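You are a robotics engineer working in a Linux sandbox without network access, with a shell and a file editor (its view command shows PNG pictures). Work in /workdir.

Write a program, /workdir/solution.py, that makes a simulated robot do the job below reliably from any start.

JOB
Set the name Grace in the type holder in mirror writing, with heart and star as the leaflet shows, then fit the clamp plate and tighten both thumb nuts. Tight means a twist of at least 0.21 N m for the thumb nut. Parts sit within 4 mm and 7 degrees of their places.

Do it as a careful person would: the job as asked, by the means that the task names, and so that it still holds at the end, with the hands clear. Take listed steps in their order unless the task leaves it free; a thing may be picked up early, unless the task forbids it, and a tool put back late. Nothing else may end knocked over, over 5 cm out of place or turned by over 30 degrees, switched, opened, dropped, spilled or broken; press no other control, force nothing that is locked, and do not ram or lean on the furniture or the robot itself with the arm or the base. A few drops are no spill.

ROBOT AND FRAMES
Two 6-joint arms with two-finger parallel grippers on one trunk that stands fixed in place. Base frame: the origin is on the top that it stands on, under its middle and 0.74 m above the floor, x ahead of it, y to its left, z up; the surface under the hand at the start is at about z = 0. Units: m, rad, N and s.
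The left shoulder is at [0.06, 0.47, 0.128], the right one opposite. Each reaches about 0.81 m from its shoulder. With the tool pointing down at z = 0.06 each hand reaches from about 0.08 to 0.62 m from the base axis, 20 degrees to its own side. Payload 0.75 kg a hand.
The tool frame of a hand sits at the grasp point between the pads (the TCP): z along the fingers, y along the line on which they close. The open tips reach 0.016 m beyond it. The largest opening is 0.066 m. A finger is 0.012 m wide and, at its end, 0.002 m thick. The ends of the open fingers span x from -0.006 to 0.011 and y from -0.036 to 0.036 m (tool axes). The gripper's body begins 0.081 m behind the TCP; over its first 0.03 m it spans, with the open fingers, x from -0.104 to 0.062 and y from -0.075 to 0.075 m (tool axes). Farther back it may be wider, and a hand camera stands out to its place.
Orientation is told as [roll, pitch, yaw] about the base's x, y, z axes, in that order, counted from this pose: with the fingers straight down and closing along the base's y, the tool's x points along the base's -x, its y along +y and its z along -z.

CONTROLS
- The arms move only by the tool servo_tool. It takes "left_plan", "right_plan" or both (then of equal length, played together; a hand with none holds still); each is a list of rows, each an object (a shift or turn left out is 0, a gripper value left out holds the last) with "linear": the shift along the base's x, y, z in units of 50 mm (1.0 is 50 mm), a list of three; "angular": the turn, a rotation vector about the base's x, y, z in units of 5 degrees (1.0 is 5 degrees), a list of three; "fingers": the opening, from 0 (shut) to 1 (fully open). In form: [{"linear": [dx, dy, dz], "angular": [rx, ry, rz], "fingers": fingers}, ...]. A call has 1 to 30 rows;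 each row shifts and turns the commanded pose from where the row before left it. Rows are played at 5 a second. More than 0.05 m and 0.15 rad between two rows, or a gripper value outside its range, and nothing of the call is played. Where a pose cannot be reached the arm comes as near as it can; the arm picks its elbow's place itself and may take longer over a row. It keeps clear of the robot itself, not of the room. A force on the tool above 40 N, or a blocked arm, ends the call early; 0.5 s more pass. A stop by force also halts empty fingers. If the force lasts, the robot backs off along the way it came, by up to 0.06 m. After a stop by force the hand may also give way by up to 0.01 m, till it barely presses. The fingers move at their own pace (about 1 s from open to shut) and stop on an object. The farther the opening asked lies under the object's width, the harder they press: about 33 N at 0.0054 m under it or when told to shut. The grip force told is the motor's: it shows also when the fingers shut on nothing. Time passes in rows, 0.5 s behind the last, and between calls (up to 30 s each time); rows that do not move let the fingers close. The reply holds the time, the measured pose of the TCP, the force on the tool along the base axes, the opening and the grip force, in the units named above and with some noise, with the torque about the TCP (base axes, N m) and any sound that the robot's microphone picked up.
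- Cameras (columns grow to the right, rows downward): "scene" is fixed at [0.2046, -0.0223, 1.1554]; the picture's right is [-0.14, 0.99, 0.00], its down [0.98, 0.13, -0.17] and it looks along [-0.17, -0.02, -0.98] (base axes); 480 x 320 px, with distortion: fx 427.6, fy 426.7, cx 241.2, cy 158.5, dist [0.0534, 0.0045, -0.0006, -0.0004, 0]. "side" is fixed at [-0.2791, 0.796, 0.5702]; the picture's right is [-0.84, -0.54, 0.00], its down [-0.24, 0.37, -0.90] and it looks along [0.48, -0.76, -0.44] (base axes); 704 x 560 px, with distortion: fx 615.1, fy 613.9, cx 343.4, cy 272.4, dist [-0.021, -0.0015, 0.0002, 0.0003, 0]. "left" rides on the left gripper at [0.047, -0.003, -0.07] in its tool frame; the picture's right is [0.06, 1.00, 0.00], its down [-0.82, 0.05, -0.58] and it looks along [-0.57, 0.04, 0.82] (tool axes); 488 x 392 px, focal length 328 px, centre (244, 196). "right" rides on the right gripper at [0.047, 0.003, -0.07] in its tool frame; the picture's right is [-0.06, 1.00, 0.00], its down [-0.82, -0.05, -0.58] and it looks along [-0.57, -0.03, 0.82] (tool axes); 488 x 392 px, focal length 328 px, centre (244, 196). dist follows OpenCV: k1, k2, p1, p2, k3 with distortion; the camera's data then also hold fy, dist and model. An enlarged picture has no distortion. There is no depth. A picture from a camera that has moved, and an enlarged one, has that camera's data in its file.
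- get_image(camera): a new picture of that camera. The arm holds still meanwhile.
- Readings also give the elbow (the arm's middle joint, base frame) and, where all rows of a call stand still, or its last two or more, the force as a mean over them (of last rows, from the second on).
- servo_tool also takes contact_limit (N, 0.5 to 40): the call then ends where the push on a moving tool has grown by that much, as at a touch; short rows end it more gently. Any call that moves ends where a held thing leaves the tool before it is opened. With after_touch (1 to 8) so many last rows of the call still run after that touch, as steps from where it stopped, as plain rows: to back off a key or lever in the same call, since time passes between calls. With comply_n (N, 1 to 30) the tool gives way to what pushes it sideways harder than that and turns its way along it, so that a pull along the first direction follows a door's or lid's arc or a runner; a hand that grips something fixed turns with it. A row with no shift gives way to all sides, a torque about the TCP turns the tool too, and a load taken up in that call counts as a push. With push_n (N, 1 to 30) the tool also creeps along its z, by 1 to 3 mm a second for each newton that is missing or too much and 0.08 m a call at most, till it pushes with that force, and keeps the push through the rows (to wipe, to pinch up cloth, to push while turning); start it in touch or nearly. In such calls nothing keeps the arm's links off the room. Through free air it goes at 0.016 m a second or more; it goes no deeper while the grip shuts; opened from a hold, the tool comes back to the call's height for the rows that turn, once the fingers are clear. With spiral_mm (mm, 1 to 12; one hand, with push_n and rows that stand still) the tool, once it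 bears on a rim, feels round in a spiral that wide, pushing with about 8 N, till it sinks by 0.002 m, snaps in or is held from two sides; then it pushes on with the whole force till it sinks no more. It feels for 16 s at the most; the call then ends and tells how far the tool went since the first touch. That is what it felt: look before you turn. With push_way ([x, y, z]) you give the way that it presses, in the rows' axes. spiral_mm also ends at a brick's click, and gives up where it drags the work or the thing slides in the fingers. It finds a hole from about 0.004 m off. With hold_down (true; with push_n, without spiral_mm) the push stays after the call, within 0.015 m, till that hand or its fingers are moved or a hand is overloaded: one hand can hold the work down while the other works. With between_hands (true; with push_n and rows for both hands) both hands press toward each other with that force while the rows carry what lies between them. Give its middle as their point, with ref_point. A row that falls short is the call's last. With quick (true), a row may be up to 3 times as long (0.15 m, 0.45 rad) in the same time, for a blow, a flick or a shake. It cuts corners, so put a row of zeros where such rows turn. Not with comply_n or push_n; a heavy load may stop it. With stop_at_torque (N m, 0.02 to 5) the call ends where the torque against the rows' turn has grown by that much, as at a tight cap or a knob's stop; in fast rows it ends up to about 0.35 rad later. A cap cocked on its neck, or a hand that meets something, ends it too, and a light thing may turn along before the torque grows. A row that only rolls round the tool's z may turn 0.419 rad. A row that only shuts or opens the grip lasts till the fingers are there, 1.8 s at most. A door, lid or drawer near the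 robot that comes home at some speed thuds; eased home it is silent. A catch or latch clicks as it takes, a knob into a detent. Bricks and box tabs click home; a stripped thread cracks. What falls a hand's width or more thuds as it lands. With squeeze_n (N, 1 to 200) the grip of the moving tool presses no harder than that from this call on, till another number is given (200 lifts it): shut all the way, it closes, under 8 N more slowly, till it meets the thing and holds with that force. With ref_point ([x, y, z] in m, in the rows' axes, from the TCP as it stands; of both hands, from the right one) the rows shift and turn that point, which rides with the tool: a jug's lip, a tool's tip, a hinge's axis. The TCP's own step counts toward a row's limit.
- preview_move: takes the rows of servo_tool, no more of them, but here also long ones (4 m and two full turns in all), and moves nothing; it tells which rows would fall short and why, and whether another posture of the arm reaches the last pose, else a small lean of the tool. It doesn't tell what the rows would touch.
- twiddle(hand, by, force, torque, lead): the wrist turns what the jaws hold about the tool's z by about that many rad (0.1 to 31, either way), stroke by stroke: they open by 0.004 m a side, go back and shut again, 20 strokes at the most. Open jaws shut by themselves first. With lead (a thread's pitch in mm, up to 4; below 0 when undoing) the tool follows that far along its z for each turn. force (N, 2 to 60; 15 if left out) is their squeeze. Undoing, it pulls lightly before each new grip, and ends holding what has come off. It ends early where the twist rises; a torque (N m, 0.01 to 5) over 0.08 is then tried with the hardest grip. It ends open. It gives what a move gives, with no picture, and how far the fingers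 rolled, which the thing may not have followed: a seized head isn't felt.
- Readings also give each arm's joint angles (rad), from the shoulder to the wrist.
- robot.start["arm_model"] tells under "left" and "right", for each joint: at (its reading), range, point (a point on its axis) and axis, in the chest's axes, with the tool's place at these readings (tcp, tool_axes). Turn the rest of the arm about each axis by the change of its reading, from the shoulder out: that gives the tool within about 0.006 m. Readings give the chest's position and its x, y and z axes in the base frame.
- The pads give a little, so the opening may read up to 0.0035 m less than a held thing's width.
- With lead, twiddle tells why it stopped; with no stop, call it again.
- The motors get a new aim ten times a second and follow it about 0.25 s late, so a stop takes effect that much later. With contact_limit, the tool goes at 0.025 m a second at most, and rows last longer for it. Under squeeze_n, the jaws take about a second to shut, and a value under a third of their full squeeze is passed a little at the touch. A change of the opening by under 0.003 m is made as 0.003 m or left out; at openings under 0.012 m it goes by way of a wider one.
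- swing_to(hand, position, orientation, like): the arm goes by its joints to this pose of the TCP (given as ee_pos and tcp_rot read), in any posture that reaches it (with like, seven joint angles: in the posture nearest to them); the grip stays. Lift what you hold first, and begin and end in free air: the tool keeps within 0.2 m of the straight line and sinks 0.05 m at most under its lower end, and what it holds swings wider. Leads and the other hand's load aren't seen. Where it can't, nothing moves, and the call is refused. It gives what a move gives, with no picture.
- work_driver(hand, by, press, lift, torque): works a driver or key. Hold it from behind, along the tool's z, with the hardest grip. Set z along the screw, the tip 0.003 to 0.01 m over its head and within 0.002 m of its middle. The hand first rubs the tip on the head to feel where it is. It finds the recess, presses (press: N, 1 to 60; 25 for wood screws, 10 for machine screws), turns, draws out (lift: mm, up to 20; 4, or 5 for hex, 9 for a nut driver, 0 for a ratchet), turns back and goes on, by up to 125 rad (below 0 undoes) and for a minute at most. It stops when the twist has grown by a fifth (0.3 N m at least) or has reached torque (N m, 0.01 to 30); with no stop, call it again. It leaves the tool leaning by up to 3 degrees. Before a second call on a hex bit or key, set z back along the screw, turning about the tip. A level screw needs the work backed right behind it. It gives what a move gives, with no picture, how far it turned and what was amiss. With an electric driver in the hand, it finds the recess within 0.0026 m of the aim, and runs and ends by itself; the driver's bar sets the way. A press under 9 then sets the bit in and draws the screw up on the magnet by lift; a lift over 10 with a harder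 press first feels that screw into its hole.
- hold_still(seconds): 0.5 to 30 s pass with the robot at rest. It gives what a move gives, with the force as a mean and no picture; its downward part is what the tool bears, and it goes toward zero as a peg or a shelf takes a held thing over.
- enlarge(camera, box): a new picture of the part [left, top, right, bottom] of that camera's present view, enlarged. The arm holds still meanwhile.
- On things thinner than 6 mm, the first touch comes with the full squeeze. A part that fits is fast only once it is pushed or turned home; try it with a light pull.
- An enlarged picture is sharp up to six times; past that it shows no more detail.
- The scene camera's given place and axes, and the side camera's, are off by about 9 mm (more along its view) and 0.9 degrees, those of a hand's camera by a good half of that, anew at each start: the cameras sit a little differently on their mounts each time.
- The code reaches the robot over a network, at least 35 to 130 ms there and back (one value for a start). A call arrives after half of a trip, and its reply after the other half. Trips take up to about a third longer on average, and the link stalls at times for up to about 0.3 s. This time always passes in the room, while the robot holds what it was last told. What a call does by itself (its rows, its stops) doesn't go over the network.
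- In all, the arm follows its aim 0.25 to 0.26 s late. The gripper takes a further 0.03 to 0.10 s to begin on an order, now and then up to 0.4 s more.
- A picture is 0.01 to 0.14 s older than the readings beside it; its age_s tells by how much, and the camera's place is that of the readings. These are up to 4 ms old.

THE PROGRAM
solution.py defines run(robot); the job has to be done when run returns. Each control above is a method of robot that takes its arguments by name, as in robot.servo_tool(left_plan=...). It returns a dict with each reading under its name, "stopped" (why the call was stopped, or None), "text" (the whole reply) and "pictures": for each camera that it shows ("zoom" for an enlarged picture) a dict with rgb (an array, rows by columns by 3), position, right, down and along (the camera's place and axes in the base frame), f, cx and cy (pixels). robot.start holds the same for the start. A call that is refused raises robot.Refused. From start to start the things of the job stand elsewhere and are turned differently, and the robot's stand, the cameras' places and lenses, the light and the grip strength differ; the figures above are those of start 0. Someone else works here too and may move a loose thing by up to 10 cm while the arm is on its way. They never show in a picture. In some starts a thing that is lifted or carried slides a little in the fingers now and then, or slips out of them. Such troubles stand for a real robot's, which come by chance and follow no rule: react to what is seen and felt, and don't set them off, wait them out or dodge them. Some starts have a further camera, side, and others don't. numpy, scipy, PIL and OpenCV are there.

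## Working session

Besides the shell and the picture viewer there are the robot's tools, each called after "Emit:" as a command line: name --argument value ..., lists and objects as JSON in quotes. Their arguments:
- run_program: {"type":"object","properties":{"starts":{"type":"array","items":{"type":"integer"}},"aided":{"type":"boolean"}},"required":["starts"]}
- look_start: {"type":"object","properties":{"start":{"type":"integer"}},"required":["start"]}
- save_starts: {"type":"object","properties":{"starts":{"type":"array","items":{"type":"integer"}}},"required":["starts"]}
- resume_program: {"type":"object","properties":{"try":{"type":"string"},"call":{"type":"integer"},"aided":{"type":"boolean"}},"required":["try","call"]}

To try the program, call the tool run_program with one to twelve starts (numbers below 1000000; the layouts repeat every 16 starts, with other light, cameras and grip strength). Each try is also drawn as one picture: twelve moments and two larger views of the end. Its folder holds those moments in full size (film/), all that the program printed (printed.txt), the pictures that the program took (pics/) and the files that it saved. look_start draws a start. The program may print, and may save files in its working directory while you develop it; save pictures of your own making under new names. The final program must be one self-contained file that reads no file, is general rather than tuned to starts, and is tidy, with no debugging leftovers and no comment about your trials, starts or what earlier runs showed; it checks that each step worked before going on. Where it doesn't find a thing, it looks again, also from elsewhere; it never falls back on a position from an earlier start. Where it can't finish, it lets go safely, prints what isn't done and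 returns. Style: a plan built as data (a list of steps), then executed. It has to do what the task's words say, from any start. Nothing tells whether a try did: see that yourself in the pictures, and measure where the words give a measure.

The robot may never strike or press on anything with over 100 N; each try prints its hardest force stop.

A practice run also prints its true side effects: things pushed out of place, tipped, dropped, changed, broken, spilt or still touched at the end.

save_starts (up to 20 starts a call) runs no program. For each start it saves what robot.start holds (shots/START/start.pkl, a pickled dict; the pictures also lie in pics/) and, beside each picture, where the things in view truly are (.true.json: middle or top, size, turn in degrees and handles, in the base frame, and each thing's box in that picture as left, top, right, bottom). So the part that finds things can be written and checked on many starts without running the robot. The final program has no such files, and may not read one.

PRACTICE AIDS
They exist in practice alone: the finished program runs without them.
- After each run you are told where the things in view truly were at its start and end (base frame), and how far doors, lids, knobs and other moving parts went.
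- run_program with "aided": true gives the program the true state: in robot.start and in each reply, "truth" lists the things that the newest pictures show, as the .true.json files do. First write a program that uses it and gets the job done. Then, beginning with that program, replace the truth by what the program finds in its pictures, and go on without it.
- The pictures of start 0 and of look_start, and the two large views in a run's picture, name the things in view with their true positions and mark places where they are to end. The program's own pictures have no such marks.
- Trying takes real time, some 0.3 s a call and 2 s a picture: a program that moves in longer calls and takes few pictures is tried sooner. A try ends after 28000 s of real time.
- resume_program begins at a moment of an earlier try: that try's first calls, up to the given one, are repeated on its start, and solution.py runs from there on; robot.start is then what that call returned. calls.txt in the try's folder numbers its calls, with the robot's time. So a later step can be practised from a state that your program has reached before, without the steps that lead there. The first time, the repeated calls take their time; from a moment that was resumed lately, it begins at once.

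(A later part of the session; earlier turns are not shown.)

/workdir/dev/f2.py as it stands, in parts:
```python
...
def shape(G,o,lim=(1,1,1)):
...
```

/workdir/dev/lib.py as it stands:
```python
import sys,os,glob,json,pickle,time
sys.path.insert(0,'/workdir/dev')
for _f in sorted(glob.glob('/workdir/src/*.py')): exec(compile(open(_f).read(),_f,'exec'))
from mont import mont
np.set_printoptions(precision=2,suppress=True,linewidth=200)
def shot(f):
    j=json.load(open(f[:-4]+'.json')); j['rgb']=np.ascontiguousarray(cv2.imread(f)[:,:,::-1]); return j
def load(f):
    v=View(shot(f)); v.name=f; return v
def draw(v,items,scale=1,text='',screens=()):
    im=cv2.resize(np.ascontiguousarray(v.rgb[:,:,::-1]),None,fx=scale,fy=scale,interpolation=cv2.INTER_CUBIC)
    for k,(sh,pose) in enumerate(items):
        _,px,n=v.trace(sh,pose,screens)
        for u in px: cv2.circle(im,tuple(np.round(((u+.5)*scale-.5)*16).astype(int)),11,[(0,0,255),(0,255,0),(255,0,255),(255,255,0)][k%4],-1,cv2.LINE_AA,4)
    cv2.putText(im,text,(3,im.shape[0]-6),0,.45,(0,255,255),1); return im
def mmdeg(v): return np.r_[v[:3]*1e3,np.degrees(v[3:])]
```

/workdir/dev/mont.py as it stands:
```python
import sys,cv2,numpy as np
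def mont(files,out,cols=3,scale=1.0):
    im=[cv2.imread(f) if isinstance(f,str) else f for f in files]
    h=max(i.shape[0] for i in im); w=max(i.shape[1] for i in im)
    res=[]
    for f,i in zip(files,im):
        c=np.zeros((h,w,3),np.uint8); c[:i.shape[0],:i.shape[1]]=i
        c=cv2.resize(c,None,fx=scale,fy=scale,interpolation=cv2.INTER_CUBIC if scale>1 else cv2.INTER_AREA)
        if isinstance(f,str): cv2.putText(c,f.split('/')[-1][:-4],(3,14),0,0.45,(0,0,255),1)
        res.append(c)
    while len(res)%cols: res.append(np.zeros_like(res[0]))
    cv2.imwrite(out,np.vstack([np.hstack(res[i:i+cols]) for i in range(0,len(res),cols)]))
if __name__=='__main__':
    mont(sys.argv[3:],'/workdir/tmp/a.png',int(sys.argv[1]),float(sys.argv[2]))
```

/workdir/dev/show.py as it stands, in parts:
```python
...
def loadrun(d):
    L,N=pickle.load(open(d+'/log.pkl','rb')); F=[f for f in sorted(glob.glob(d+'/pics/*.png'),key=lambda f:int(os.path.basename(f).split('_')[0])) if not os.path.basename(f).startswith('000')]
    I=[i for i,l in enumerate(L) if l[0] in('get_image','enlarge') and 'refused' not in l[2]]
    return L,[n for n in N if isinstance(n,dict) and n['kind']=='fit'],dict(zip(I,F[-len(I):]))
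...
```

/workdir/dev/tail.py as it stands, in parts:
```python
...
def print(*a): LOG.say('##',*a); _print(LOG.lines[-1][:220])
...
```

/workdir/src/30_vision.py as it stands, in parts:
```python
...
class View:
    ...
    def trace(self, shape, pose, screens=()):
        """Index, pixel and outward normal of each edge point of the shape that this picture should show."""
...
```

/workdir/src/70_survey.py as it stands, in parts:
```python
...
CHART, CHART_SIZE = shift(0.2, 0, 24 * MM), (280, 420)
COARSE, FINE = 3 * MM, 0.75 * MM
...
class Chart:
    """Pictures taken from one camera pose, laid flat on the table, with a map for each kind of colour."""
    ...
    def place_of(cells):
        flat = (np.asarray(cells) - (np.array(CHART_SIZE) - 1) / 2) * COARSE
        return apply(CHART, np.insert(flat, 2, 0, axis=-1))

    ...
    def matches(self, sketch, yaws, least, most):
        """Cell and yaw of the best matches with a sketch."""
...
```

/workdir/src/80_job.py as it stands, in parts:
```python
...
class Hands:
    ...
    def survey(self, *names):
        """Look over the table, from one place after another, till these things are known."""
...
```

View /workdir/runs/033_start79/film.png

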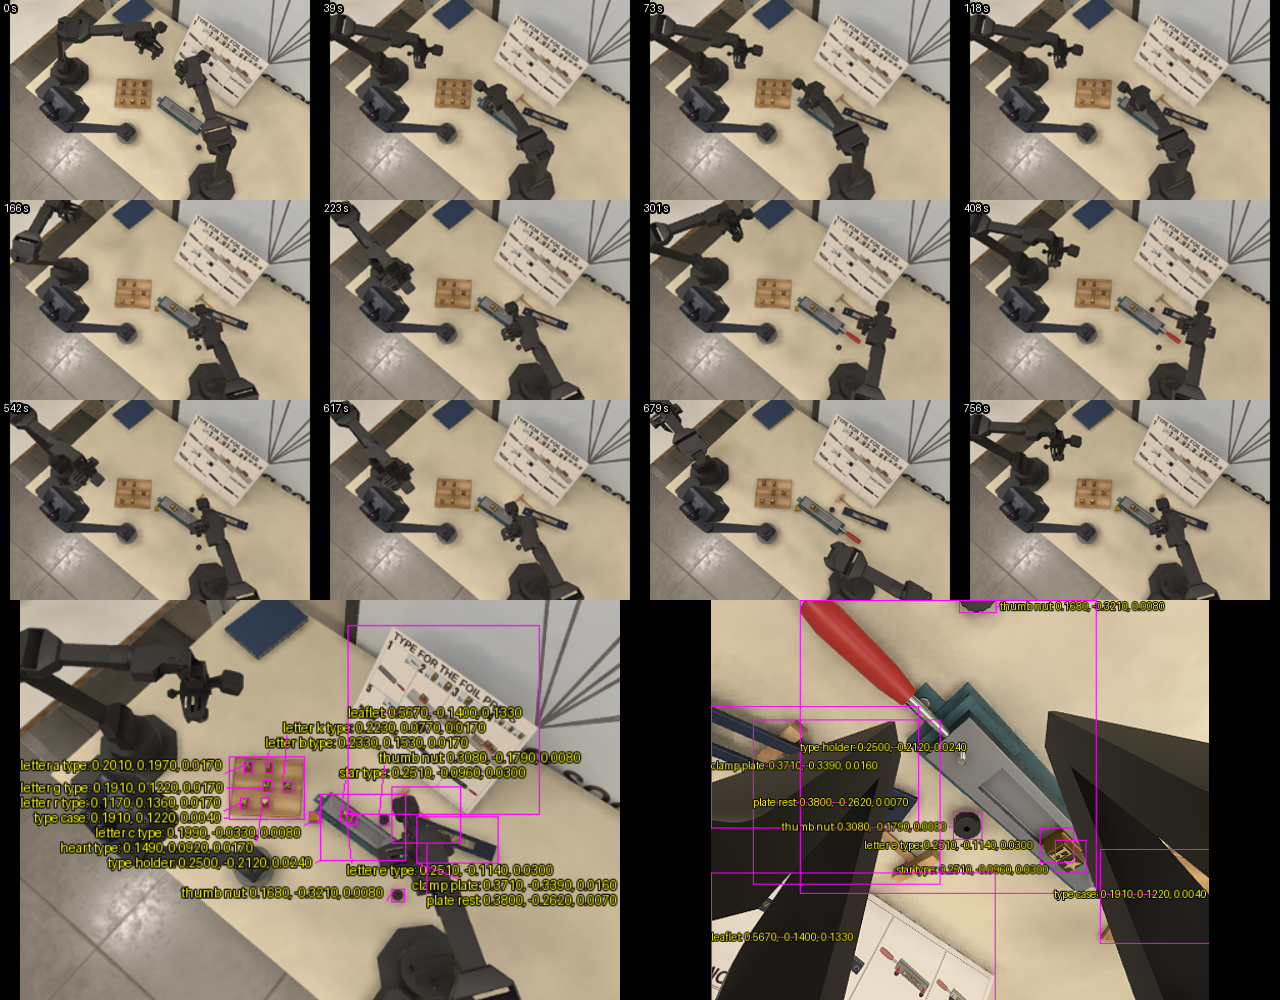

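```bash
cd /workdir && cat > dev/t9.py <<'E'
from lib import *
from show import loadrun
L,N,P=loadrun(glob.glob('runs/033_start79')[0])
ims=[]
for a,b in((141,162),(186,196),(197,207),(220,243)):
    I=[i for i in P if a<=i<=b and L[i][0]=='enlarge']
    groups=np.split(I,np.flatnonzero(np.diff(I)>1)+1)
    for g in groups:
        V=[load(P[i]) for i in g]; ch=Chart(V,V[0].told); im=ch.image[:,:,::-1].astype(np.uint8).copy()
        u=((np.array([.2,-.033])-CHART[:2,3])/FINE+np.array(im.shape[1::-1])/2).astype(int)
        print(g[0],L[g[0]][1]['camera'],[(ch.place_of(c)[:2]*1e3).round() for c,_ in ch.matches('type',[0.],.35,24)][:12])
        ims.append(cv2.resize(np.ascontiguousarray(np.rot90(im[u[1]-150:u[1]+150,u[0]-150:u[0]+150])[:,::-1]),None,fx=1.6,fy=1.6,interpolation=cv2.INTER_CUBIC))
mont(ims,'tmp/a.png',3,1)
E
python3 dev/t9.py; python3 -c "
import pickle
L,N=pickle.load(open('runs/033_start79/log.pkl','rb')); print(L[133][2]['text']); 
L,N=pickle.load(open('runs/033_start90/log.pkl','rb')); print(L[299][2]['text'][:400]); print(L[486][2]['text'][:400])
import glob
S=pickle.load(open('shots/0/start.pkl','rb')); print(S['arm_model']['right']['range'])
"
```

```text
143 scene [array([ 160., -316.]), array([196., 196.]), array([142.,  92.]), array([184., 119.]), array([112., 136.]), array([214.,  76.]), array([ 304., -176.]), array([ 246., -376.]), array([226., 152.]), array([190., -32.]), array([ 250., -326.]), array([504., 602.])]
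189 right [array([ 234., -362.]), array([ 232., -334.]), array([ 228., -310.]), array([ 322., -430.]), array([ 276., -302.]), array([ 424., -326.]), array([ 562., -334.]), array([ 334., -358.]), array([ 355., -314.]), array([ 370., -356.]), array([ 328., -334.]), array([ 388., -248.])]
200 right [array([192.,  44.]), array([198., 112.]), array([ 234., -338.]), array([ 114., -206.]), array([  46., -184.]), array([178., -64.]), array([238., -62.]), array([ 226., -314.]), array([ 280., -194.]), array([214., -50.]), array([ 198., -272.]), array([420.,  14.])]
223 left [array([121., 124.]), array([294., 278.]), array([198., 188.]), array([475.,  76.]), array([148.,  80.]), array([232., 148.]), array([318., 274.]), array([528.,  76.]), array([475.,   8.]), array([574., 124.]), array([522., 152.]), array([466., 182.])]
235 left [array([175., 196.]), array([-11., 160.]), array([ 96., 134.]), array([118., 170.]), array([178., -22.]), array([130.,  88.]), array([208., 158.]), array([-8., 26.]), array([ -11., -208.]), array([ 30., -64.]), array([ 30., -38.]), array([376., -94.])]
time: 152.7
left_ee_pos: [0.1482, -0.0431, 0.0747]
left_tcp_rot: [-0.035, -0.026, -1.515]
left_ft_force: [0.0, -0.2, -0.2]
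left_ft_torque: [-0.09, -0.03, 0.05]
left_gripper_width: 0.0
left_gripper_force: 26.4
left_joint angles: [1.386, 0.621, 0.0, 1.161, 0.038, 1.339, -0.138]
left_elbow: [0.101, 0.251, 0.3369]
right_ee_pos: [0.1909, -0.3114, 0.1227]
right_tcp_rot: [0.026, 0.016, 0.89]
right_ft_force: [-0.6, -1.1, 0.6]
right_ft_torque: [0.11, -0.06, -0.07]
right_gripper_width: 0.032
right_gripper_force: 0.0
right_joint angles: [0.855, -0.436, 0.0, 2.358, 0.028, 1.237, -0.045]
right_elbow: [0.012, -0.5251, 0.4251]
left joints allow a turn about the tool's z of: [2.793, -3.142]
chest position: [0.0001, 0.0001, 0.128]
chest axes: [[1.0, 0.0, 0.0], [0.0, 1.0, 0.0], [0.0, 0.0, 1.0]]
stopped in row 10 (left hand): the held thing left the tool; the commanded pose is now the measured one
time: 355.6
left_ee_pos: [0.2011, 0.2983, 0.1319]
left_tcp_rot: [-0.052, -0.066, -0.836]
left_ft_force: [-0.1, 0.2, -0.4]
left_ft_torque: [0.02, 0.04, 0.02]
left_gripper_width: 0.0321
left_gripper_force: 0.2
left_joint angles: [0.836, -0.447, 0.0, 2.334, 0.056, 1.19, -0.021]
left_elbow: [0.0089, 0.5261, 0.4241]
right_ee_pos: [0.1456, -0.0437, 0.0992]
right_tcp_rot: [-0.058, -0.069, 1.559]
right_ft
time: 584.9
left_ee_pos: [0.2016, 0.2982, 0.1289]
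left_tcp_rot: [-0.047, -0.061, -0.832]
left_ft_force: [-0.1, -0.8, 0.6]
left_ft_torque: [0.02, 0.0, 0.03]
left_gripper_width: 0.0321
left_gripper_force: 0.0
left_joint angles: [0.84, -0.44, 0.0, 2.339, 0.051, 1.182, -0.014]
left_elbow: [0.011, 0.5248, 0.4249]
right_ee_pos: [0.3894, -0.1249, 0.0968]
right_tcp_rot: [-0.117, -0.035, 1.651]
right_ft_fo
[[-3.05433, 3.05433], [-1.81514, 1.22173], [0.0, 0.0], [0.03491, 3.10669], [-3.05433, 3.05433], [-1.8326, 2.19911], [-3.05433, 3.05433]]
```

View /workdir/tmp/a.png

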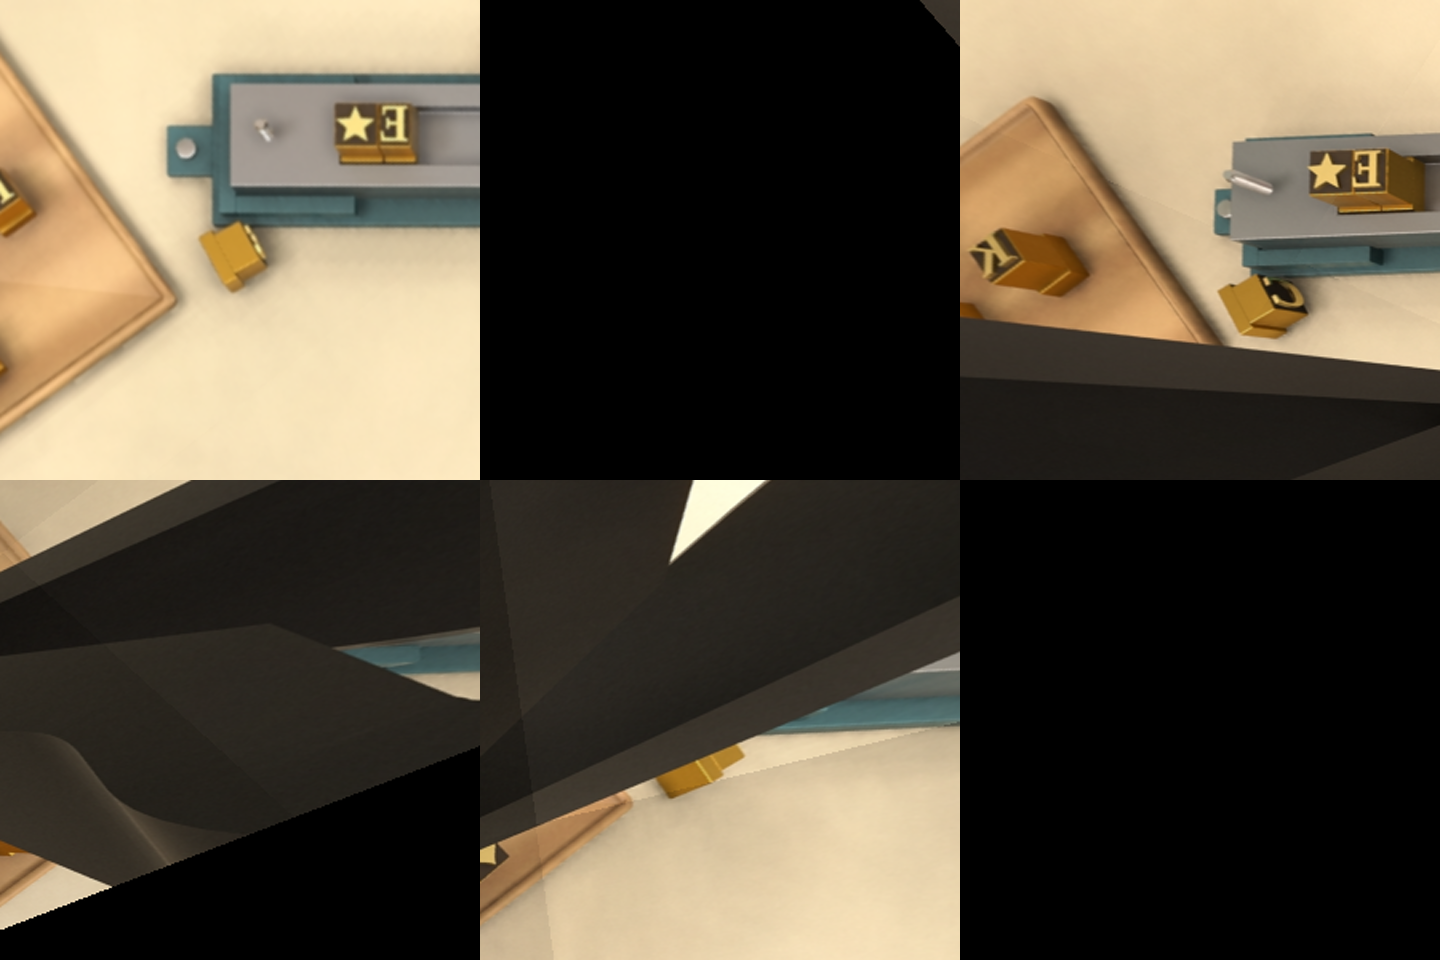

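Emit:
run_program --starts '[100,102,103,104,107,109,110,97]'

```text
start 100: the program ran to its end; ended at 619 s after 555 calls; force stops 0; side effects: none; picture: runs/034_start100/film.png
truly, at the start (base frame, m): star type middle [0.135, 0.094, 0.017], turned -83.0 degrees; letter e type middle [0.174, 0.209, 0.017], turned -86.0 degrees; letter c type middle [0.238, 0.106, 0.017], turned -83.0 degrees; letter a type middle [0.226, 0.215, 0.017], turned -86.0 degrees; letter r type middle [0.123, 0.203, 0.017], turned -86.0 degrees; letter g type middle [0.181, 0.154, 0.017], turned -80.0 degrees; heart type middle [0.129, 0.148, 0.017], turned -80.0 degrees; clamp plate middle [0.327, -0.387, 0.011], turned -89.0 degrees; thumb nut middle [0.176, -0.331, 0.008], turned -6.0 degrees; thumb nut middle [0.374, -0.129, 0.008], turned 11.0 degrees; letter b type middle [0.232, 0.16, 0.017], turned -80.0 degrees; type holder middle [0.25, -0.213, 0.024], turned -90.0 degrees; letter k type middle [0.187, 0.1, 0.017], turned -83.0 degrees; type case middle [0.181, 0.154, 0.004], turned -83.0 degrees; leaflet middle [0.579, -0.151, 0.133], turned -86.0 degrees; plate rest middle [0.36, -0.32, 0.007], turned -90.0 degrees
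truly, at the end (base frame, m): star type middle [0.251, -0.096, 0.03], turned -90.0 degrees; letter e type middle [0.251, -0.113, 0.03], turned -90.0 degrees; letter c type middle [0.251, -0.129, 0.03], turned -90.0 degrees; letter a type middle [0.251, -0.147, 0.03], turned -90.0 degrees; letter r type middle [0.251, -0.165, 0.03], turned -90.0 degrees; letter g type middle [0.251, -0.183, 0.03], turned -90.0 degrees; heart type middle [0.251, -0.202, 0.03], turned -90.0 degrees; clamp plate middle [0.327, -0.387, 0.011], turned -89.0 degrees; thumb nut middle [0.176, -0.331, 0.008], turned -6.0 degrees; thumb nut middle [0.374, -0.129, 0.008], turned 11.0 degrees; type holder middle [0.25, -0.212, 0.024], turned -90.0 degrees; letter b type middle [0.232, 0.16, 0.017], turned -80.0 degrees; plate rest middle [0.36, -0.32, 0.007], turned -90.0 degrees; type case middle [0.181, 0.154, 0.004], turned -83.0 degrees; letter k type middle [0.187, 0.1, 0.017], turned -83.0 degrees; leaflet middle [0.579, -0.151, 0.133], turned -86.0 degrees
461 t529 ## fit the clamp plate: the right hand does not come to rest over plate
476 t543 ## fit the clamp plate: the right hand does not come to rest over plate
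493 t558 ## fit the clamp plate: the right hand does not come to rest over plate
508 t572 ## fit the clamp plate: the right hand does not come to rest over plate
525 t587 ## fit the clamp plate: the right hand does not come to rest over plate
536 t598 ## fit the clamp plate: the right hand does not come to rest over plate
553 t612 ## fit the clamp plate: the right hand does not come to rest over plate
555 t619 ## Not done: fit the clamp plate; screw on the far nut; screw on the near nut; tighten the far nut; tighten the near nut
calls 556 time 619.3 cpu 35.9

start 102: the program ran to its end; ended at 958 s after 902 calls; force stops 0; side effects: none; picture: runs/034_start102/film.png
truly, at the start (base frame, m): star type middle [0.213, 0.08, 0.017], turned -111.0 degrees; letter e type middle [0.3, 0.165, 0.017], turned -114.0 degrees; letter c type middle [0.31, 0.044, 0.017], turned -111.0 degrees; letter a type middle [0.349, 0.147, 0.017], turned -114.0 degrees; letter r type middle [0.252, 0.183, 0.017], turned -114.0 degrees; letter g type middle [0.281, 0.114, 0.017], turned -108.0 degrees; heart type middle [0.232, 0.132, 0.017], turned -108.0 degrees; clamp plate middle [0.354, -0.367, 0.016], turned 103.0 degrees; thumb nut middle [0.086, -0.197, 0.008], turned 130.0 degrees; thumb nut middle [0.424, -0.107, 0.008], turned 77.0 degrees; type holder middle [0.25, -0.213, 0.024], turned -90.0 degrees; letter b type middle [0.33, 0.095, 0.017], turned -108.0 degrees; type case middle [0.281, 0.114, 0.004], turned -111.0 degrees; plate rest middle [0.333, -0.337, 0.007], turned -97.0 degrees; letter k type middle [0.262, 0.062, 0.017], turned -111.0 degrees; leaflet middle [0.566, -0.262, 0.133], turned -86.0 degrees
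truly, at the end (base frame, m): star type middle [0.25, -0.096, 0.03], turned -90.0 degrees; letter e type middle [0.251, -0.113, 0.03], turned -90.0 degrees; letter c type middle [0.251, -0.129, 0.03], turned -90.0 degrees; letter a type middle [0.25, -0.147, 0.03], turned -90.0 degrees; letter r type middle [0.149, -0.028, 0.009], turned -172.0 degrees; letter g type middle [0.281, 0.114, 0.017], turned -108.0 degrees; heart type middle [0.232, 0.132, 0.017], turned -108.0 degrees; clamp plate middle [0.354, -0.367, 0.016], turned 103.0 degrees; thumb nut middle [0.086, -0.197, 0.008], turned 130.0 degrees; thumb nut middle [0.424, -0.107, 0.008], turned 77.0 degrees; type holder middle [0.25, -0.212, 0.024], turned -90.0 degrees; plate rest middle [0.333, -0.337, 0.007], turned -97.0 degrees; type case middle [0.281, 0.114, 0.004], turned -111.0 degrees; letter b type middle [0.33, 0.095, 0.017], turned -108.0 degrees; letter k type middle [0.262, 0.062, 0.017], turned -111.0 degrees; leaflet middle [0.566, -0.262, 0.133], turned -86.0 degrees
292 t350 ## set the type R: the right arm was stopped: stopped in row 5 (right hand): the held thing left the tool; the commanded pose is now the measured one
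395 t447 ## set the type R: cannot find R
496 t548 ## set the type R: cannot find R
597 t647 ## set the type R: cannot find R
698 t746 ## set the type R: cannot find R
799 t846 ## set the type R: cannot find R
900 t946 ## set the type R: cannot find R
902 t958 ## Not done: set the type R; set the type G; measure the gap that is left; set the type heart; measure the row; fit the clamp plate; screw on the far nut; screw on the near nut; tighten the far nut; tighten the 
calls 903 time 958.0 cpu 214.6

start 103: the program ran to its end; ended at 679 s after 680 calls; force stops 0; side effects: none; picture: runs/034_start103/film.png
truly, at the start (base frame, m): star type middle [0.211, 0.08, 0.017], turned -104.0 degrees; letter e type middle [0.288, 0.174, 0.017], turned -107.0 degrees; letter c type middle [0.312, 0.055, 0.017], turned -104.0 degrees; letter a type middle [0.338, 0.162, 0.017], turned -107.0 degrees; letter r type middle [0.237, 0.186, 0.017], turned -107.0 degrees; letter g type middle [0.275, 0.121, 0.017], turned -101.0 degrees; heart type middle [0.224, 0.133, 0.017], turned -101.0 degrees; clamp plate middle [0.379, -0.292, 0.011], turned 87.0 degrees; thumb nut middle [0.203, -0.265, 0.008], turned 57.0 degrees; thumb nut middle [0.123, -0.281, 0.008], turned -15.0 degrees; letter b type middle [0.325, 0.109, 0.017], turned -101.0 degrees; letter k type middle [0.262, 0.067, 0.017], turned -104.0 degrees; type case middle [0.275, 0.121, 0.004], turned -104.0 degrees; type holder middle [0.3, -0.263, 0.024], turned -90.0 degrees; leaflet middle [0.592, -0.203, 0.133], turned -93.0 degrees; plate rest middle [0.41, -0.37, 0.007], turned -90.0 degrees
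truly, at the end (base frame, m): star type middle [0.172, -0.073, 0.01], turned -49.0 degrees; letter e type middle [0.288, 0.174, 0.017], turned -107.0 degrees; letter c type middle [0.312, 0.055, 0.017], turned -104.0 degrees; letter a type middle [0.338, 0.162, 0.017], turned -107.0 degrees; letter r type middle [0.237, 0.186, 0.017], turned -107.0 degrees; letter g type middle [0.275, 0.121, 0.017], turned -101.0 degrees; heart type middle [0.224, 0.133, 0.017], turned -101.0 degrees; clamp plate middle [0.379, -0.292, 0.011], turned 87.0 degrees; thumb nut middle [0.203, -0.265, 0.008], turned 57.0 degrees; thumb nut middle [0.123, -0.281, 0.008], turned -15.0 degrees; type holder middle [0.3, -0.263, 0.024], turned -90.0 degrees; type case middle [0.275, 0.121, 0.004], turned -104.0 degrees; plate rest middle [0.41, -0.37, 0.007], turned -90.0 degrees; letter b type middle [0.325, 0.109, 0.017], turned -101.0 degrees; letter k type middle [0.262, 0.067, 0.017], turned -104.0 degrees; leaflet middle [0.592, -0.203, 0.133], turned -93.0 degrees
64 t84 ## set the type star: the right arm was stopped: stopped in row 6 (right hand): the held thing left the tool; the commanded pose is now the measured one
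168 t177 ## set the type star: cannot find star
270 t274 ## set the type star: cannot find star
372 t372 ## set the type star: cannot find star
474 t471 ## set the type star: cannot find star
576 t569 ## set the type star: cannot find star
678 t667 ## set the type star: cannot find star
680 t679 ## Not done: set the type star; set the type E; set the type C; set the type A; set the type R; set the type G; measure the gap that is left; set the type heart; measure the row; fit the clamp plate; screw on th
calls 681 time 678.9 cpu 197.1

start 104: the program ran to its end; ended at 955 s after 813 calls; force stops 0; side effects: none; picture: runs/034_start104/film.png
truly, at the start (base frame, m): star type middle [0.256, 0.016, 0.017], turned -86.0 degrees; letter e type middle [0.299, 0.13, 0.017], turned -89.0 degrees; letter c type middle [0.36, 0.024, 0.017], turned -86.0 degrees; letter a type middle [0.351, 0.134, 0.017], turned -89.0 degrees; letter r type middle [0.247, 0.126, 0.017], turned -89.0 degrees; letter g type middle [0.303, 0.075, 0.017], turned -83.0 degrees; heart type middle [0.252, 0.071, 0.017], turned -83.0 degrees; clamp plate middle [0.295, -0.481, 0.016], turned -99.0 degrees; thumb nut middle [0.285, -0.187, 0.008], turned 20.0 degrees; thumb nut middle [0.085, -0.224, 0.008], turned -33.0 degrees; letter b type middle [0.355, 0.079, 0.017], turned -83.0 degrees; type case middle [0.303, 0.075, 0.004], turned -86.0 degrees; letter k type middle [0.308, 0.02, 0.017], turned -86.0 degrees; leaflet middle [0.515, -0.171, 0.133], turned -91.0 degrees; type holder middle [0.2, -0.263, 0.024], turned -90.0 degrees; plate rest middle [0.291, -0.386, 0.007], turned -86.0 degrees
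truly, at the end (base frame, m): star type middle [0.2, -0.147, 0.03], turned -90.0 degrees; letter e type middle [0.2, -0.165, 0.03], turned -90.0 degrees; letter c type middle [0.2, -0.181, 0.03], turned -90.0 degrees; letter a type middle [0.2, -0.198, 0.03], turned -90.0 degrees; letter r type middle [0.199, -0.216, 0.03], turned -90.0 degrees; letter g type middle [0.2, -0.234, 0.03], turned -90.0 degrees; heart type middle [0.2, -0.254, 0.03], turned -90.0 degrees; clamp plate middle [0.2, -0.2, 0.029], turned -90.0 degrees; thumb nut middle [0.199, -0.103, 0.039], turned -72.0 degrees; thumb nut middle [0.199, -0.298, 0.039], turned -173.0 degrees; type holder middle [0.199, -0.263, 0.024], turned -90.0 degrees; plate rest middle [0.291, -0.386, 0.007], turned -86.0 degrees; type case middle [0.303, 0.075, 0.004], turned -86.0 degrees; letter b type middle [0.355, 0.079, 0.017], turned -83.0 degrees; leaflet middle [0.515, -0.171, 0.133], turned -91.0 degrees; letter k type middle [0.308, 0.02, 0.017], turned -86.0 degrees
813 t955 ## Done.
calls 814 time 954.8 cpu 44.9

start 107: the program ran to its end; ended at 911 s after 763 calls; force stops 0; side effects: none; picture: runs/034_start107/film.png
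truly, at the start (base frame, m): star type middle [0.269, -0.006, 0.017], turned -74.0 degrees; letter e type middle [0.289, 0.114, 0.017], turned -77.0 degrees; letter c type middle [0.369, 0.023, 0.017], turned -74.0 degrees; letter a type middle [0.339, 0.128, 0.017], turned -77.0 degrees; letter r type middle [0.239, 0.1, 0.017], turned -77.0 degrees; letter g type middle [0.304, 0.061, 0.017], turned -71.0 degrees; heart type middle [0.254, 0.047, 0.017], turned -71.0 degrees; clamp plate middle [0.431, -0.305, 0.011], turned -96.0 degrees; thumb nut middle [0.157, -0.206, 0.008], turned 173.0 degrees; thumb nut middle [0.385, -0.109, 0.008], turned 176.0 degrees; letter b type middle [0.354, 0.076, 0.017], turned -71.0 degrees; letter k type middle [0.319, 0.008, 0.017], turned -74.0 degrees; type holder middle [0.3, -0.263, 0.024], turned -90.0 degrees; type case middle [0.304, 0.061, 0.004], turned -74.0 degrees; leaflet middle [0.641, -0.137, 0.133], turned -88.0 degrees; plate rest middle [0.41, -0.431, 0.007], turned -79.0 degrees
truly, at the end (base frame, m): star type middle [0.3, -0.147, 0.03], turned -90.0 degrees; letter e type middle [0.3, -0.165, 0.03], turned -90.0 degrees; letter c type middle [0.3, -0.181, 0.03], turned -90.0 degrees; letter a type middle [0.3, -0.198, 0.03], turned -90.0 degrees; letter r type middle [0.3, -0.216, 0.03], turned -90.0 degrees; letter g type middle [0.3, -0.234, 0.03], turned -90.0 degrees; heart type middle [0.3, -0.254, 0.03], turned -90.0 degrees; clamp plate middle [0.3, -0.2, 0.029], turned -90.0 degrees; thumb nut middle [0.299, -0.298, 0.039], turned 39.0 degrees; thumb nut middle [0.299, -0.103, 0.039], turned 65.0 degrees; type holder middle [0.299, -0.263, 0.024], turned -90.0 degrees; plate rest middle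 [0.41, -0.431, 0.007], turned -79.0 degrees; type case middle [0.304, 0.061, 0.004], turned -74.0 degrees; letter b type middle [0.354, 0.076, 0.017], turned -71.0 degrees; letter k type middle [0.319, 0.008, 0.017], turned -74.0 degrees
763 t911 ## Done.
calls 764 time 911.4 cpu 42.2

start 109: the program ran to its end; ended at 970 s after 816 calls; force stops 0; side effects: none; picture: runs/034_start109/film.png
truly, at the start (base frame, m): star type middle [0.233, -0.003, 0.017], turned -59.0 degrees; letter e type middle [0.221, 0.119, 0.017], turned -62.0 degrees; letter c type middle [0.322, 0.051, 0.017], turned -59.0 degrees; letter a type middle [0.266, 0.145, 0.017], turned -62.0 degrees; letter r type middle [0.177, 0.092, 0.017], turned -62.0 degrees; letter g type middle [0.25, 0.071, 0.017], turned -56.0 degrees; heart type middle [0.205, 0.045, 0.017], turned -56.0 degrees; clamp plate middle [0.433, -0.333, 0.016], turned 76.0 degrees; thumb nut middle [0.207, -0.167, 0.008], turned 159.0 degrees; thumb nut middle [0.204, -0.456, 0.008], turned 60.0 degrees; letter b type middle [0.294, 0.098, 0.017], turned -56.0 degrees; type holder middle [0.3, -0.263, 0.024], turned -90.0 degrees; letter k type middle [0.278, 0.024, 0.017], turned -59.0 degrees; type case middle [0.25, 0.071, 0.004], turned -59.0 degrees; plate rest middle [0.454, -0.314, 0.007], turned -91.0 degrees; leaflet middle [0.614, -0.282, 0.133], turned -92.0 degrees
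truly, at the end (base frame, m): star type middle [0.3, -0.147, 0.03], turned -90.0 degrees; letter e type middle [0.3, -0.165, 0.03], turned -90.0 degrees; letter c type middle [0.3, -0.18, 0.03], turned -90.0 degrees; letter a type middle [0.3, -0.198, 0.03], turned -90.0 degrees; letter r type middle [0.3, -0.216, 0.03], turned -90.0 degrees; letter g type middle [0.3, -0.234, 0.03], turned -90.0 degrees; heart type middle [0.3, -0.254, 0.03], turned -90.0 degrees; clamp plate middle [0.301, -0.201, 0.029], turned 90.0 degrees; thumb nut middle [0.299, -0.298, 0.039], turned 27.0 degrees; thumb nut middle [0.3, -0.103, 0.039], turned 27.0 degrees; type holder middle [0.3, -0.263, 0.024], turned -90.0 degrees; letter b type middle [0.294, 0.098, 0.017], turned -56.0 degrees; type case middle [0.25, 0.071, 0.004], turned -59.0 degrees; plate rest middle [0.454, -0.314, 0.007], turned -91.0 degrees; letter k type middle [0.278, 0.024, 0.017], turned -59.0 degrees; leaflet middle [0.614, -0.282, 0.133], turned -92.0 degrees
816 t970 ## Done.
calls 817 time 970.4 cpu 45.0

start 110: the program ran to its end; ended at 805 s after 822 calls; force stops 0; side effects: none; picture: runs/034_start110/film.png
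truly, at the start (base frame, m): star type middle [0.179, 0.005, 0.017], turned -88.0 degrees; letter e type middle [0.226, 0.118, 0.017], turned -91.0 degrees; letter c type middle [0.283, 0.01, 0.017], turned -88.0 degrees; letter a type middle [0.278, 0.12, 0.017], turned -91.0 degrees; letter r type middle [0.174, 0.115, 0.017], turned -91.0 degrees; letter g type middle [0.228, 0.063, 0.017], turned -85.0 degrees; heart type middle [0.176, 0.06, 0.017], turned -85.0 degrees; clamp plate middle [0.427, -0.072, 0.003], turned 95.0 degrees; thumb nut middle [0.122, -0.114, 0.008], turned -29.0 degrees; thumb nut middle [0.132, -0.359, 0.008], turned 171.0 degrees; letter b type middle [0.28, 0.065, 0.017], turned -85.0 degrees; letter k type middle [0.231, 0.008, 0.017], turned -88.0 degrees; type case middle [0.228, 0.063, 0.004], turned -88.0 degrees; type holder middle [0.3, -0.263, 0.024], turned -90.0 degrees; plate rest middle [0.41, -0.37, 0.007], turned -90.0 degrees; leaflet middle [0.627, -0.191, 0.133], turned -86.0 degrees
truly, at the end (base frame, m): star type middle [0.301, -0.146, 0.03], turned -90.0 degrees; letter e type middle [0.301, -0.164, 0.03], turned -90.0 degrees; letter c type middle [0.301, -0.18, 0.03], turned -90.0 degrees; letter a type middle [0.117, -0.084, 0.009], turned 104.0 degrees; letter r type middle [0.174, 0.115, 0.017], turned -91.0 degrees; letter g type middle [0.228, 0.063, 0.017], turned -85.0 degrees; heart type middle [0.176, 0.06, 0.017], turned -85.0 degrees; clamp plate middle [0.427, -0.072, 0.003], turned 95.0 degrees; thumb nut middle [0.122, -0.114, 0.008], turned -29.0 degrees; thumb nut middle [0.132, -0.359, 0.008], turned 171.0 degrees; type holder middle [0.3, -0.262, 0.024], turned -90.0 degrees; plate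 rest middle [0.41, -0.37, 0.007], turned -90.0 degrees; type case middle [0.228, 0.063, 0.004], turned -88.0 degrees; letter b type middle [0.28, 0.065, 0.017], turned -85.0 degrees; letter k type middle [0.231, 0.008, 0.017], turned -88.0 degrees
188 t212 ## set the type A: the right arm was stopped: stopped in row 5 (right hand): the held thing left the tool; the commanded pose is now the measured one
295 t306 ## set the type A: cannot find A
400 t403 ## set the type A: cannot find A
505 t501 ## set the type A: cannot find A
610 t598 ## set the type A: cannot find A
715 t696 ## set the type A: cannot find A
820 t793 ## set the type A: cannot find A
822 t805 ## Not done: set the type A; set the type R; set the type G; measure the gap that is left; set the type heart; measure the row; fit the clamp plate; screw on the far nut; screw on the near nut; tighten the far n
calls 823 time 804.8 cpu 207.8

start 97: the program ran to its end; ended at 955 s after 744 calls; force stops 0; side effects: none; picture: runs/034_start97/film.png
truly, at the start (base frame, m): star type middle [0.237, 0.039, 0.017], turned -94.0 degrees; letter e type middle [0.297, 0.145, 0.017], turned -97.0 degrees; letter c type middle [0.341, 0.031, 0.017], turned -94.0 degrees; letter a type middle [0.349, 0.141, 0.017], turned -97.0 degrees; letter r type middle [0.246, 0.149, 0.017], turned -97.0 degrees; letter g type middle [0.293, 0.09, 0.017], turned -91.0 degrees; heart type middle [0.241, 0.094, 0.017], turned -91.0 degrees; clamp plate middle [0.43, -0.334, 0.016], turned 63.0 degrees; thumb nut middle [0.209, -0.381, 0.008], turned 22.0 degrees; thumb nut middle [0.137, -0.309, 0.008], turned -105.0 degrees; letter b type middle [0.345, 0.086, 0.017], turned -91.0 degrees; letter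 k type middle [0.289, 0.035, 0.017], turned -94.0 degrees; type case middle [0.293, 0.09, 0.004], turned -94.0 degrees; type holder middle [0.3, -0.263, 0.024], turned -90.0 degrees; plate rest middle [0.432, -0.247, 0.007], turned -97.0 degrees; leaflet middle [0.632, -0.19, 0.133], turned -94.0 degrees
truly, at the end (base frame, m): star type middle [0.3, -0.146, 0.03], turned -90.0 degrees; letter e type middle [0.3, -0.164, 0.03], turned -90.0 degrees; letter c type middle [0.3, -0.18, 0.03], turned -90.0 degrees; letter a type middle [0.3, -0.198, 0.03], turned -90.0 degrees; letter r type middle [0.3, -0.216, 0.03], turned -90.0 degrees; letter g type middle [0.3, -0.233, 0.03], turned -90.0 degrees; heart type middle [0.3, -0.253, 0.03], turned -90.0 degrees; clamp plate middle [0.3, -0.199, 0.029], turned 90.0 degrees; thumb nut middle [0.299, -0.102, 0.039], turned -13.0 degrees; type holder middle [0.299, -0.263, 0.024], turned -90.0 degrees; type case middle [0.293, 0.09, 0.004], turned -94.0 degrees; plate rest middle [0.427, -0.249, 0.007], turned -97.0 degrees; letter b type middle [0.345, 0.086, 0.017], turned -91.0 degrees; letter k type middle [0.289, 0.035, 0.017], turned -94.0 degrees
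744 t955 ## Done.
calls 745 time 955.0 cpu 40.8
```

```bash
cd /workdir; cat > dev/sl.py <<'E'
from lib import *
for d in sorted(sum([glob.glob('runs/'+a+'*') for a in sys.argv[1:]],[])):
    L,N=pickle.load(open(d+'/log.pkl','rb')); T=open(d+'/trace.txt').read().split('\n')
    for i,l in enumerate(L):
        if 'left the tool' in str(l[2].get('stopped')):
            side='left' if 'left_plan' in l[1] else 'right'; prev=[k for k in range(i) if L[k][0]=='servo_tool'][-3:]
            print(d,i,l[2]['stopped'][:30],[t[:110] for t in T if ' pick ' in t and 'True' in t and i-5<int(t.split()[0])<=i])
            for k in prev+[i]: r=L[k][2]; print('   ',k,r['time'],np.array(r[side+'_ee_pos'])*1e3,r[side+'_gripper_width'],r[side+'_gripper_force'],len(L[k][1][side+'_plan']))
            print('    rows',np.cumsum([r['linear'] for r in l[1][side+'_plan']],0)[:11].__mul__(50).round().tolist())
E
python3 dev/sl.py 033 034; for s in 102 103 110 100 104 107 109 97; do echo $s $(grep " pick .*True" runs/034_start$s/trace.txt | awk '{print $4 substr($5,1,2), $8,$9,$10}' | tr -d '[' | tr '\n' ';'); done
```

```text
runs/033_start79 133 stopped in row 10 (left hand): ['130 t149   pick left C True [ -1.4   0.1 -29.4   0.1   0.6   0.1] 0.0202']
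    126 146.5 [263.  101.4  35.9] 0.04 0.0 3
    128 148.0 [263.3 101.4  35.9] 0.0202 33.2 1
    129 149.4 [262.1 103.2  41.6] 0.0202 33.0 4
    133 152.7 [148.2 -43.1  74.7] 0.0 26.4 14
    rows [[1.0, -0.0, 31.0], [-0.0, 0.0, 56.0], [-13.0, -22.0, 40.0], [-26.0, -44.0, 39.0], [-42.0, -66.0, 39.0], [-58.0, -88.0, 39.0], [-77.0, -109.0, 38.0], [-97.0, -129.0, 38.0], [-119.0, -148.0, 38.0], [-118.0, -146.0, 11.0], [-118.0, -145.0, -13.0]]
runs/033_start90 299 stopped in row 4 (right hand): ['298 t353   pick right R True [ -1.6  -0.1 -36.6  -1.3   0.2 179.7] 0.0201']
    294 350.4 [146.9 -27.6  30.1] 0.0401 0.0 3
    296 351.9 [147.4 -27.7  30.2] 0.0201 33.4 1
    297 353.3 [147.8 -28.7  38.7] 0.0201 33.3 4
    299 355.6 [145.6 -43.7  99.2] 0.0 25.3 19
    rows [[1.0, 2.0, 29.0], [1.0, 1.0, 49.0], [1.0, 1.0, 68.0], [-4.0, -25.0, 64.0], [-8.0, -49.0, 63.0], [-13.0, -73.0, 62.0], [-18.0, -97.0, 61.0], [10.0, -103.0, 55.0], [36.0, -112.0, 54.0], [61.0, -122.0, 53.0], [85.0, -134.0, 52.0]]
runs/033_start90 486 stopped in row 4 (right hand): ['485 t583   pick right plate True [ -2.7   0.1 -17.8   0.2  -0.2  -0.1] 0.0435']
    481 579.5 [ 404.4 -117.2   19.5] 0.0545 1.3 4
    483 581.2 [ 404.1 -116.9   19.6] 0.0435 32.5 1
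    484 582.7 [ 402.8 -118.5   22.9] 0.0435 32.9 4
    486 584.9 [ 389.4 -124.9   96.8] 0.0 25.9 12
    rows [[2.0, 1.0, 34.0], [1.0, -0.0, 56.0], [0.0, -1.0, 78.0], [-25.0, -12.0, 73.0], [-47.0, -24.0, 71.0], [-69.0, -36.0, 69.0], [-90.0, -50.0, 67.0], [-110.0, -63.0, 66.0], [-111.0, -64.0, 44.0], [-111.0, -64.0, 44.0], [-111.0, -64.0, 44.0]]
runs/034_start102 292 stopped in row 5 (right hand): ['291 t348   pick right R True [ -0.5  -0.  -28.7   0.5  -0.2 179.6] 0.02']
    287 345.1 [154.8  -0.9  28.7] 0.04 0.1 3
    289 346.6 [154.8  -0.9  28.7] 0.02 28.8 1
    290 348.0 [154.1  -1.3  33.8] 0.02 28.9 4
    292 350.2 [197.1 -55.9  89.2] 0.0 21.7 13
    rows [[-1.0, 1.0, 36.0], [-1.0, 0.0, 63.0], [19.0, -25.0, 59.0], [36.0, -48.0, 58.0], [52.0, -72.0, 57.0], [65.0, -97.0, 56.0], [76.0, -121.0, 55.0], [84.0, -146.0, 54.0], [91.0, -171.0, 53.0], [91.0, -172.0, 33.0], [91.0, -172.0, 33.0]]
runs/034_start103 64 stopped in row 6 (right hand): ['63 t82   pick right star True [ -0.8  -0.1 -28.    0.3  -0.5 179.8] 0.0202']
    59 78.7 [159.8 -11.3  28. ] 0.04 0.1 3
    61 80.1 [160.  -11.   28.4] 0.0202 28.9 1
    62 81.5 [159.7 -11.1  37.9] 0.0202 29.0 4
    64 83.8 [154.  -88.2  91. ] 0.0 22.7 17
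    rows [[-0.0, 2.0, 36.0], [-0.0, 1.0, 61.0], [-6.0, -26.0, 56.0], [-12.0, -52.0, 55.0], [-17.0, -78.0, 54.0], [8.0, -83.0, 48.0], [32.0, -91.0, 48.0], [56.0, -100.0, 49.0], [78.0, -111.0, 50.0], [100.0, -124.0, 51.0], [121.0, -138.0, 52.0]]
runs/034_start110 188 stopped in row 5 (right hand): ['187 t210   pick right A True [  -0.4   -0.   -29.1   -0.5    0.2 -179.9] 0.02']
    183 207.2 [116.  -42.   29.2] 0.04 0.1 5
    185 208.6 [116.2 -41.6  29.1] 0.02 32.5 1
    186 210.0 [116.1 -40.7  38.1] 0.02 32.6 4
    188 212.2 [ 106.  -101.7   91. ] 0.0 25.5 18
    rows [[-1.0, 1.0, 35.0], [-1.0, 0.0, 60.0], [-5.0, -27.0, 56.0], [-8.0, -53.0, 55.0], [-12.0, -79.0, 53.0], [16.0, -83.0, 53.0], [42.0, -90.0, 53.0], [68.0, -98.0, 53.0], [93.0, -109.0, 53.0], [118.0, -121.0, 53.0], [141.0, -135.0, 53.0]]
102 leftst -0.5 0. -28.4;rightst -1.9 -0. -27.3;leftE -1.3 0. -28.9;rightE -1.8 -0. -27.8;leftC -0.9 -0. -29.2;rightC -0.8 0. -27.8;leftA -0.4 -0. -27.7;rightA -1.7 -0. -27.7;leftR -1. 0. -28.9;rightR -0.5 -0. -28.7;
103 leftst -1.5 -0. -27.9;rightst -0.8 -0.1 -28.;
110 rightst -1.3 -0. -27.4;leftE -2.5 -0. -28.7;rightE -0.7 -0. -29.5;rightC -1.3 -0. -28.1;leftA -1.5 0. -27.3;rightA -0.4 -0. -29.1;
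100 leftst -2.3 0. -28.9;rightst -1.3 0. -29.3;leftE -1.2 0. -29.;rightE -1. -0. -28.8;leftC -1.6 0. -26.8;rightC -0.2 0. -28.2;leftA -1.2 0. -28.4;rightA -2. -0. -29.3;leftR -1.2 0. -28.;rightR -1.4 0. -28.6;leftG -1.5 0. -28.9;rightG -1.3 0. -29.;lefthe -0.4 -0. -27.5;righthe -0.7 -0. -27.7;
104 rightst -1.2 0. -26.8;leftE 0. 0. -29.4;rightE -1.9 -0.1 -28.3;leftC 0.2 0. -26.5;rightC -1. -0. -27.9;leftA -0.2 0. -28.2;rightA -1.7 -0.1 -27.5;leftR 0.3 0. -28.1;rightR -0.5 -0. -28.2;leftG -0.8 0. -28.6;rightG -1.2 0. -27.7;lefthe -0.4 -0. -29.8;righthe -0.6 -0.1 -27.9;rightpl -2.2 -0.1 -17.;rightfa -0.9 0.;rightne -1.1 -0.;
107 rightst -1.8 -0.1 -29.2;leftE -1. 0. -28.3;rightE -2.1 -0.1 -28.6;leftC -0.6 0. -27.2;rightC -0.8 -0. -28.4;leftA -1.7 -0. -27.9;rightA -2.9 -0. -28.9;leftR -2.1 -0. -29.2;rightR -1.6 -0.1 -29.7;leftG -2.1 -0. -27.5;rightG -0.2 -0.1 -28.7;righthe -2.2 -0.1 -31.;rightpl -2.4 -0.1 -20.;rightfa -0.8 -0.;rightne -1.8 -0.;
109 rightst -0. 0. -27.;leftE -0.9 -0. -28.8;rightE -0.7 -0. -28.4;leftC -1.8 0. -28.8;rightC 0.1 -0. -27.1;leftA -0.3 0. -29.2;rightA -0.5 -0. -29.;leftR -1.5 0. -28.4;rightR -1.1 -0. -28.6;leftG -0.7 0. -29.1;rightG -1.5 0. -29.2;righthe -0.5 -0. -28.8;rightpl -0.9 -0. -16.9;rightfa -0.8 0.;rightfa -0.4 -0.;rightne -0.1 -0.;
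97 rightst -2.1 -0. -28.3;leftE -1.2 0. -28.6;rightE 0.2 -0.1 -26.6;leftC -1.7 0. -29.;rightC -1.6 -0. -28.3;leftA -1. 0. -27.8;rightA -2.7 -0. -28.4;leftR -0.4 0. -28.2;rightR -1.3 -0. -28.6;leftG -1.4 0. -29.6;rightG -2. -0. -28.;lefthe -0.7 0. -27.7;righthe -1.9 -0.1 -27.4;rightpl -2.1 -0. -16.2;rightfa -0.8 -0.;rightne -0.1 -0.;
```

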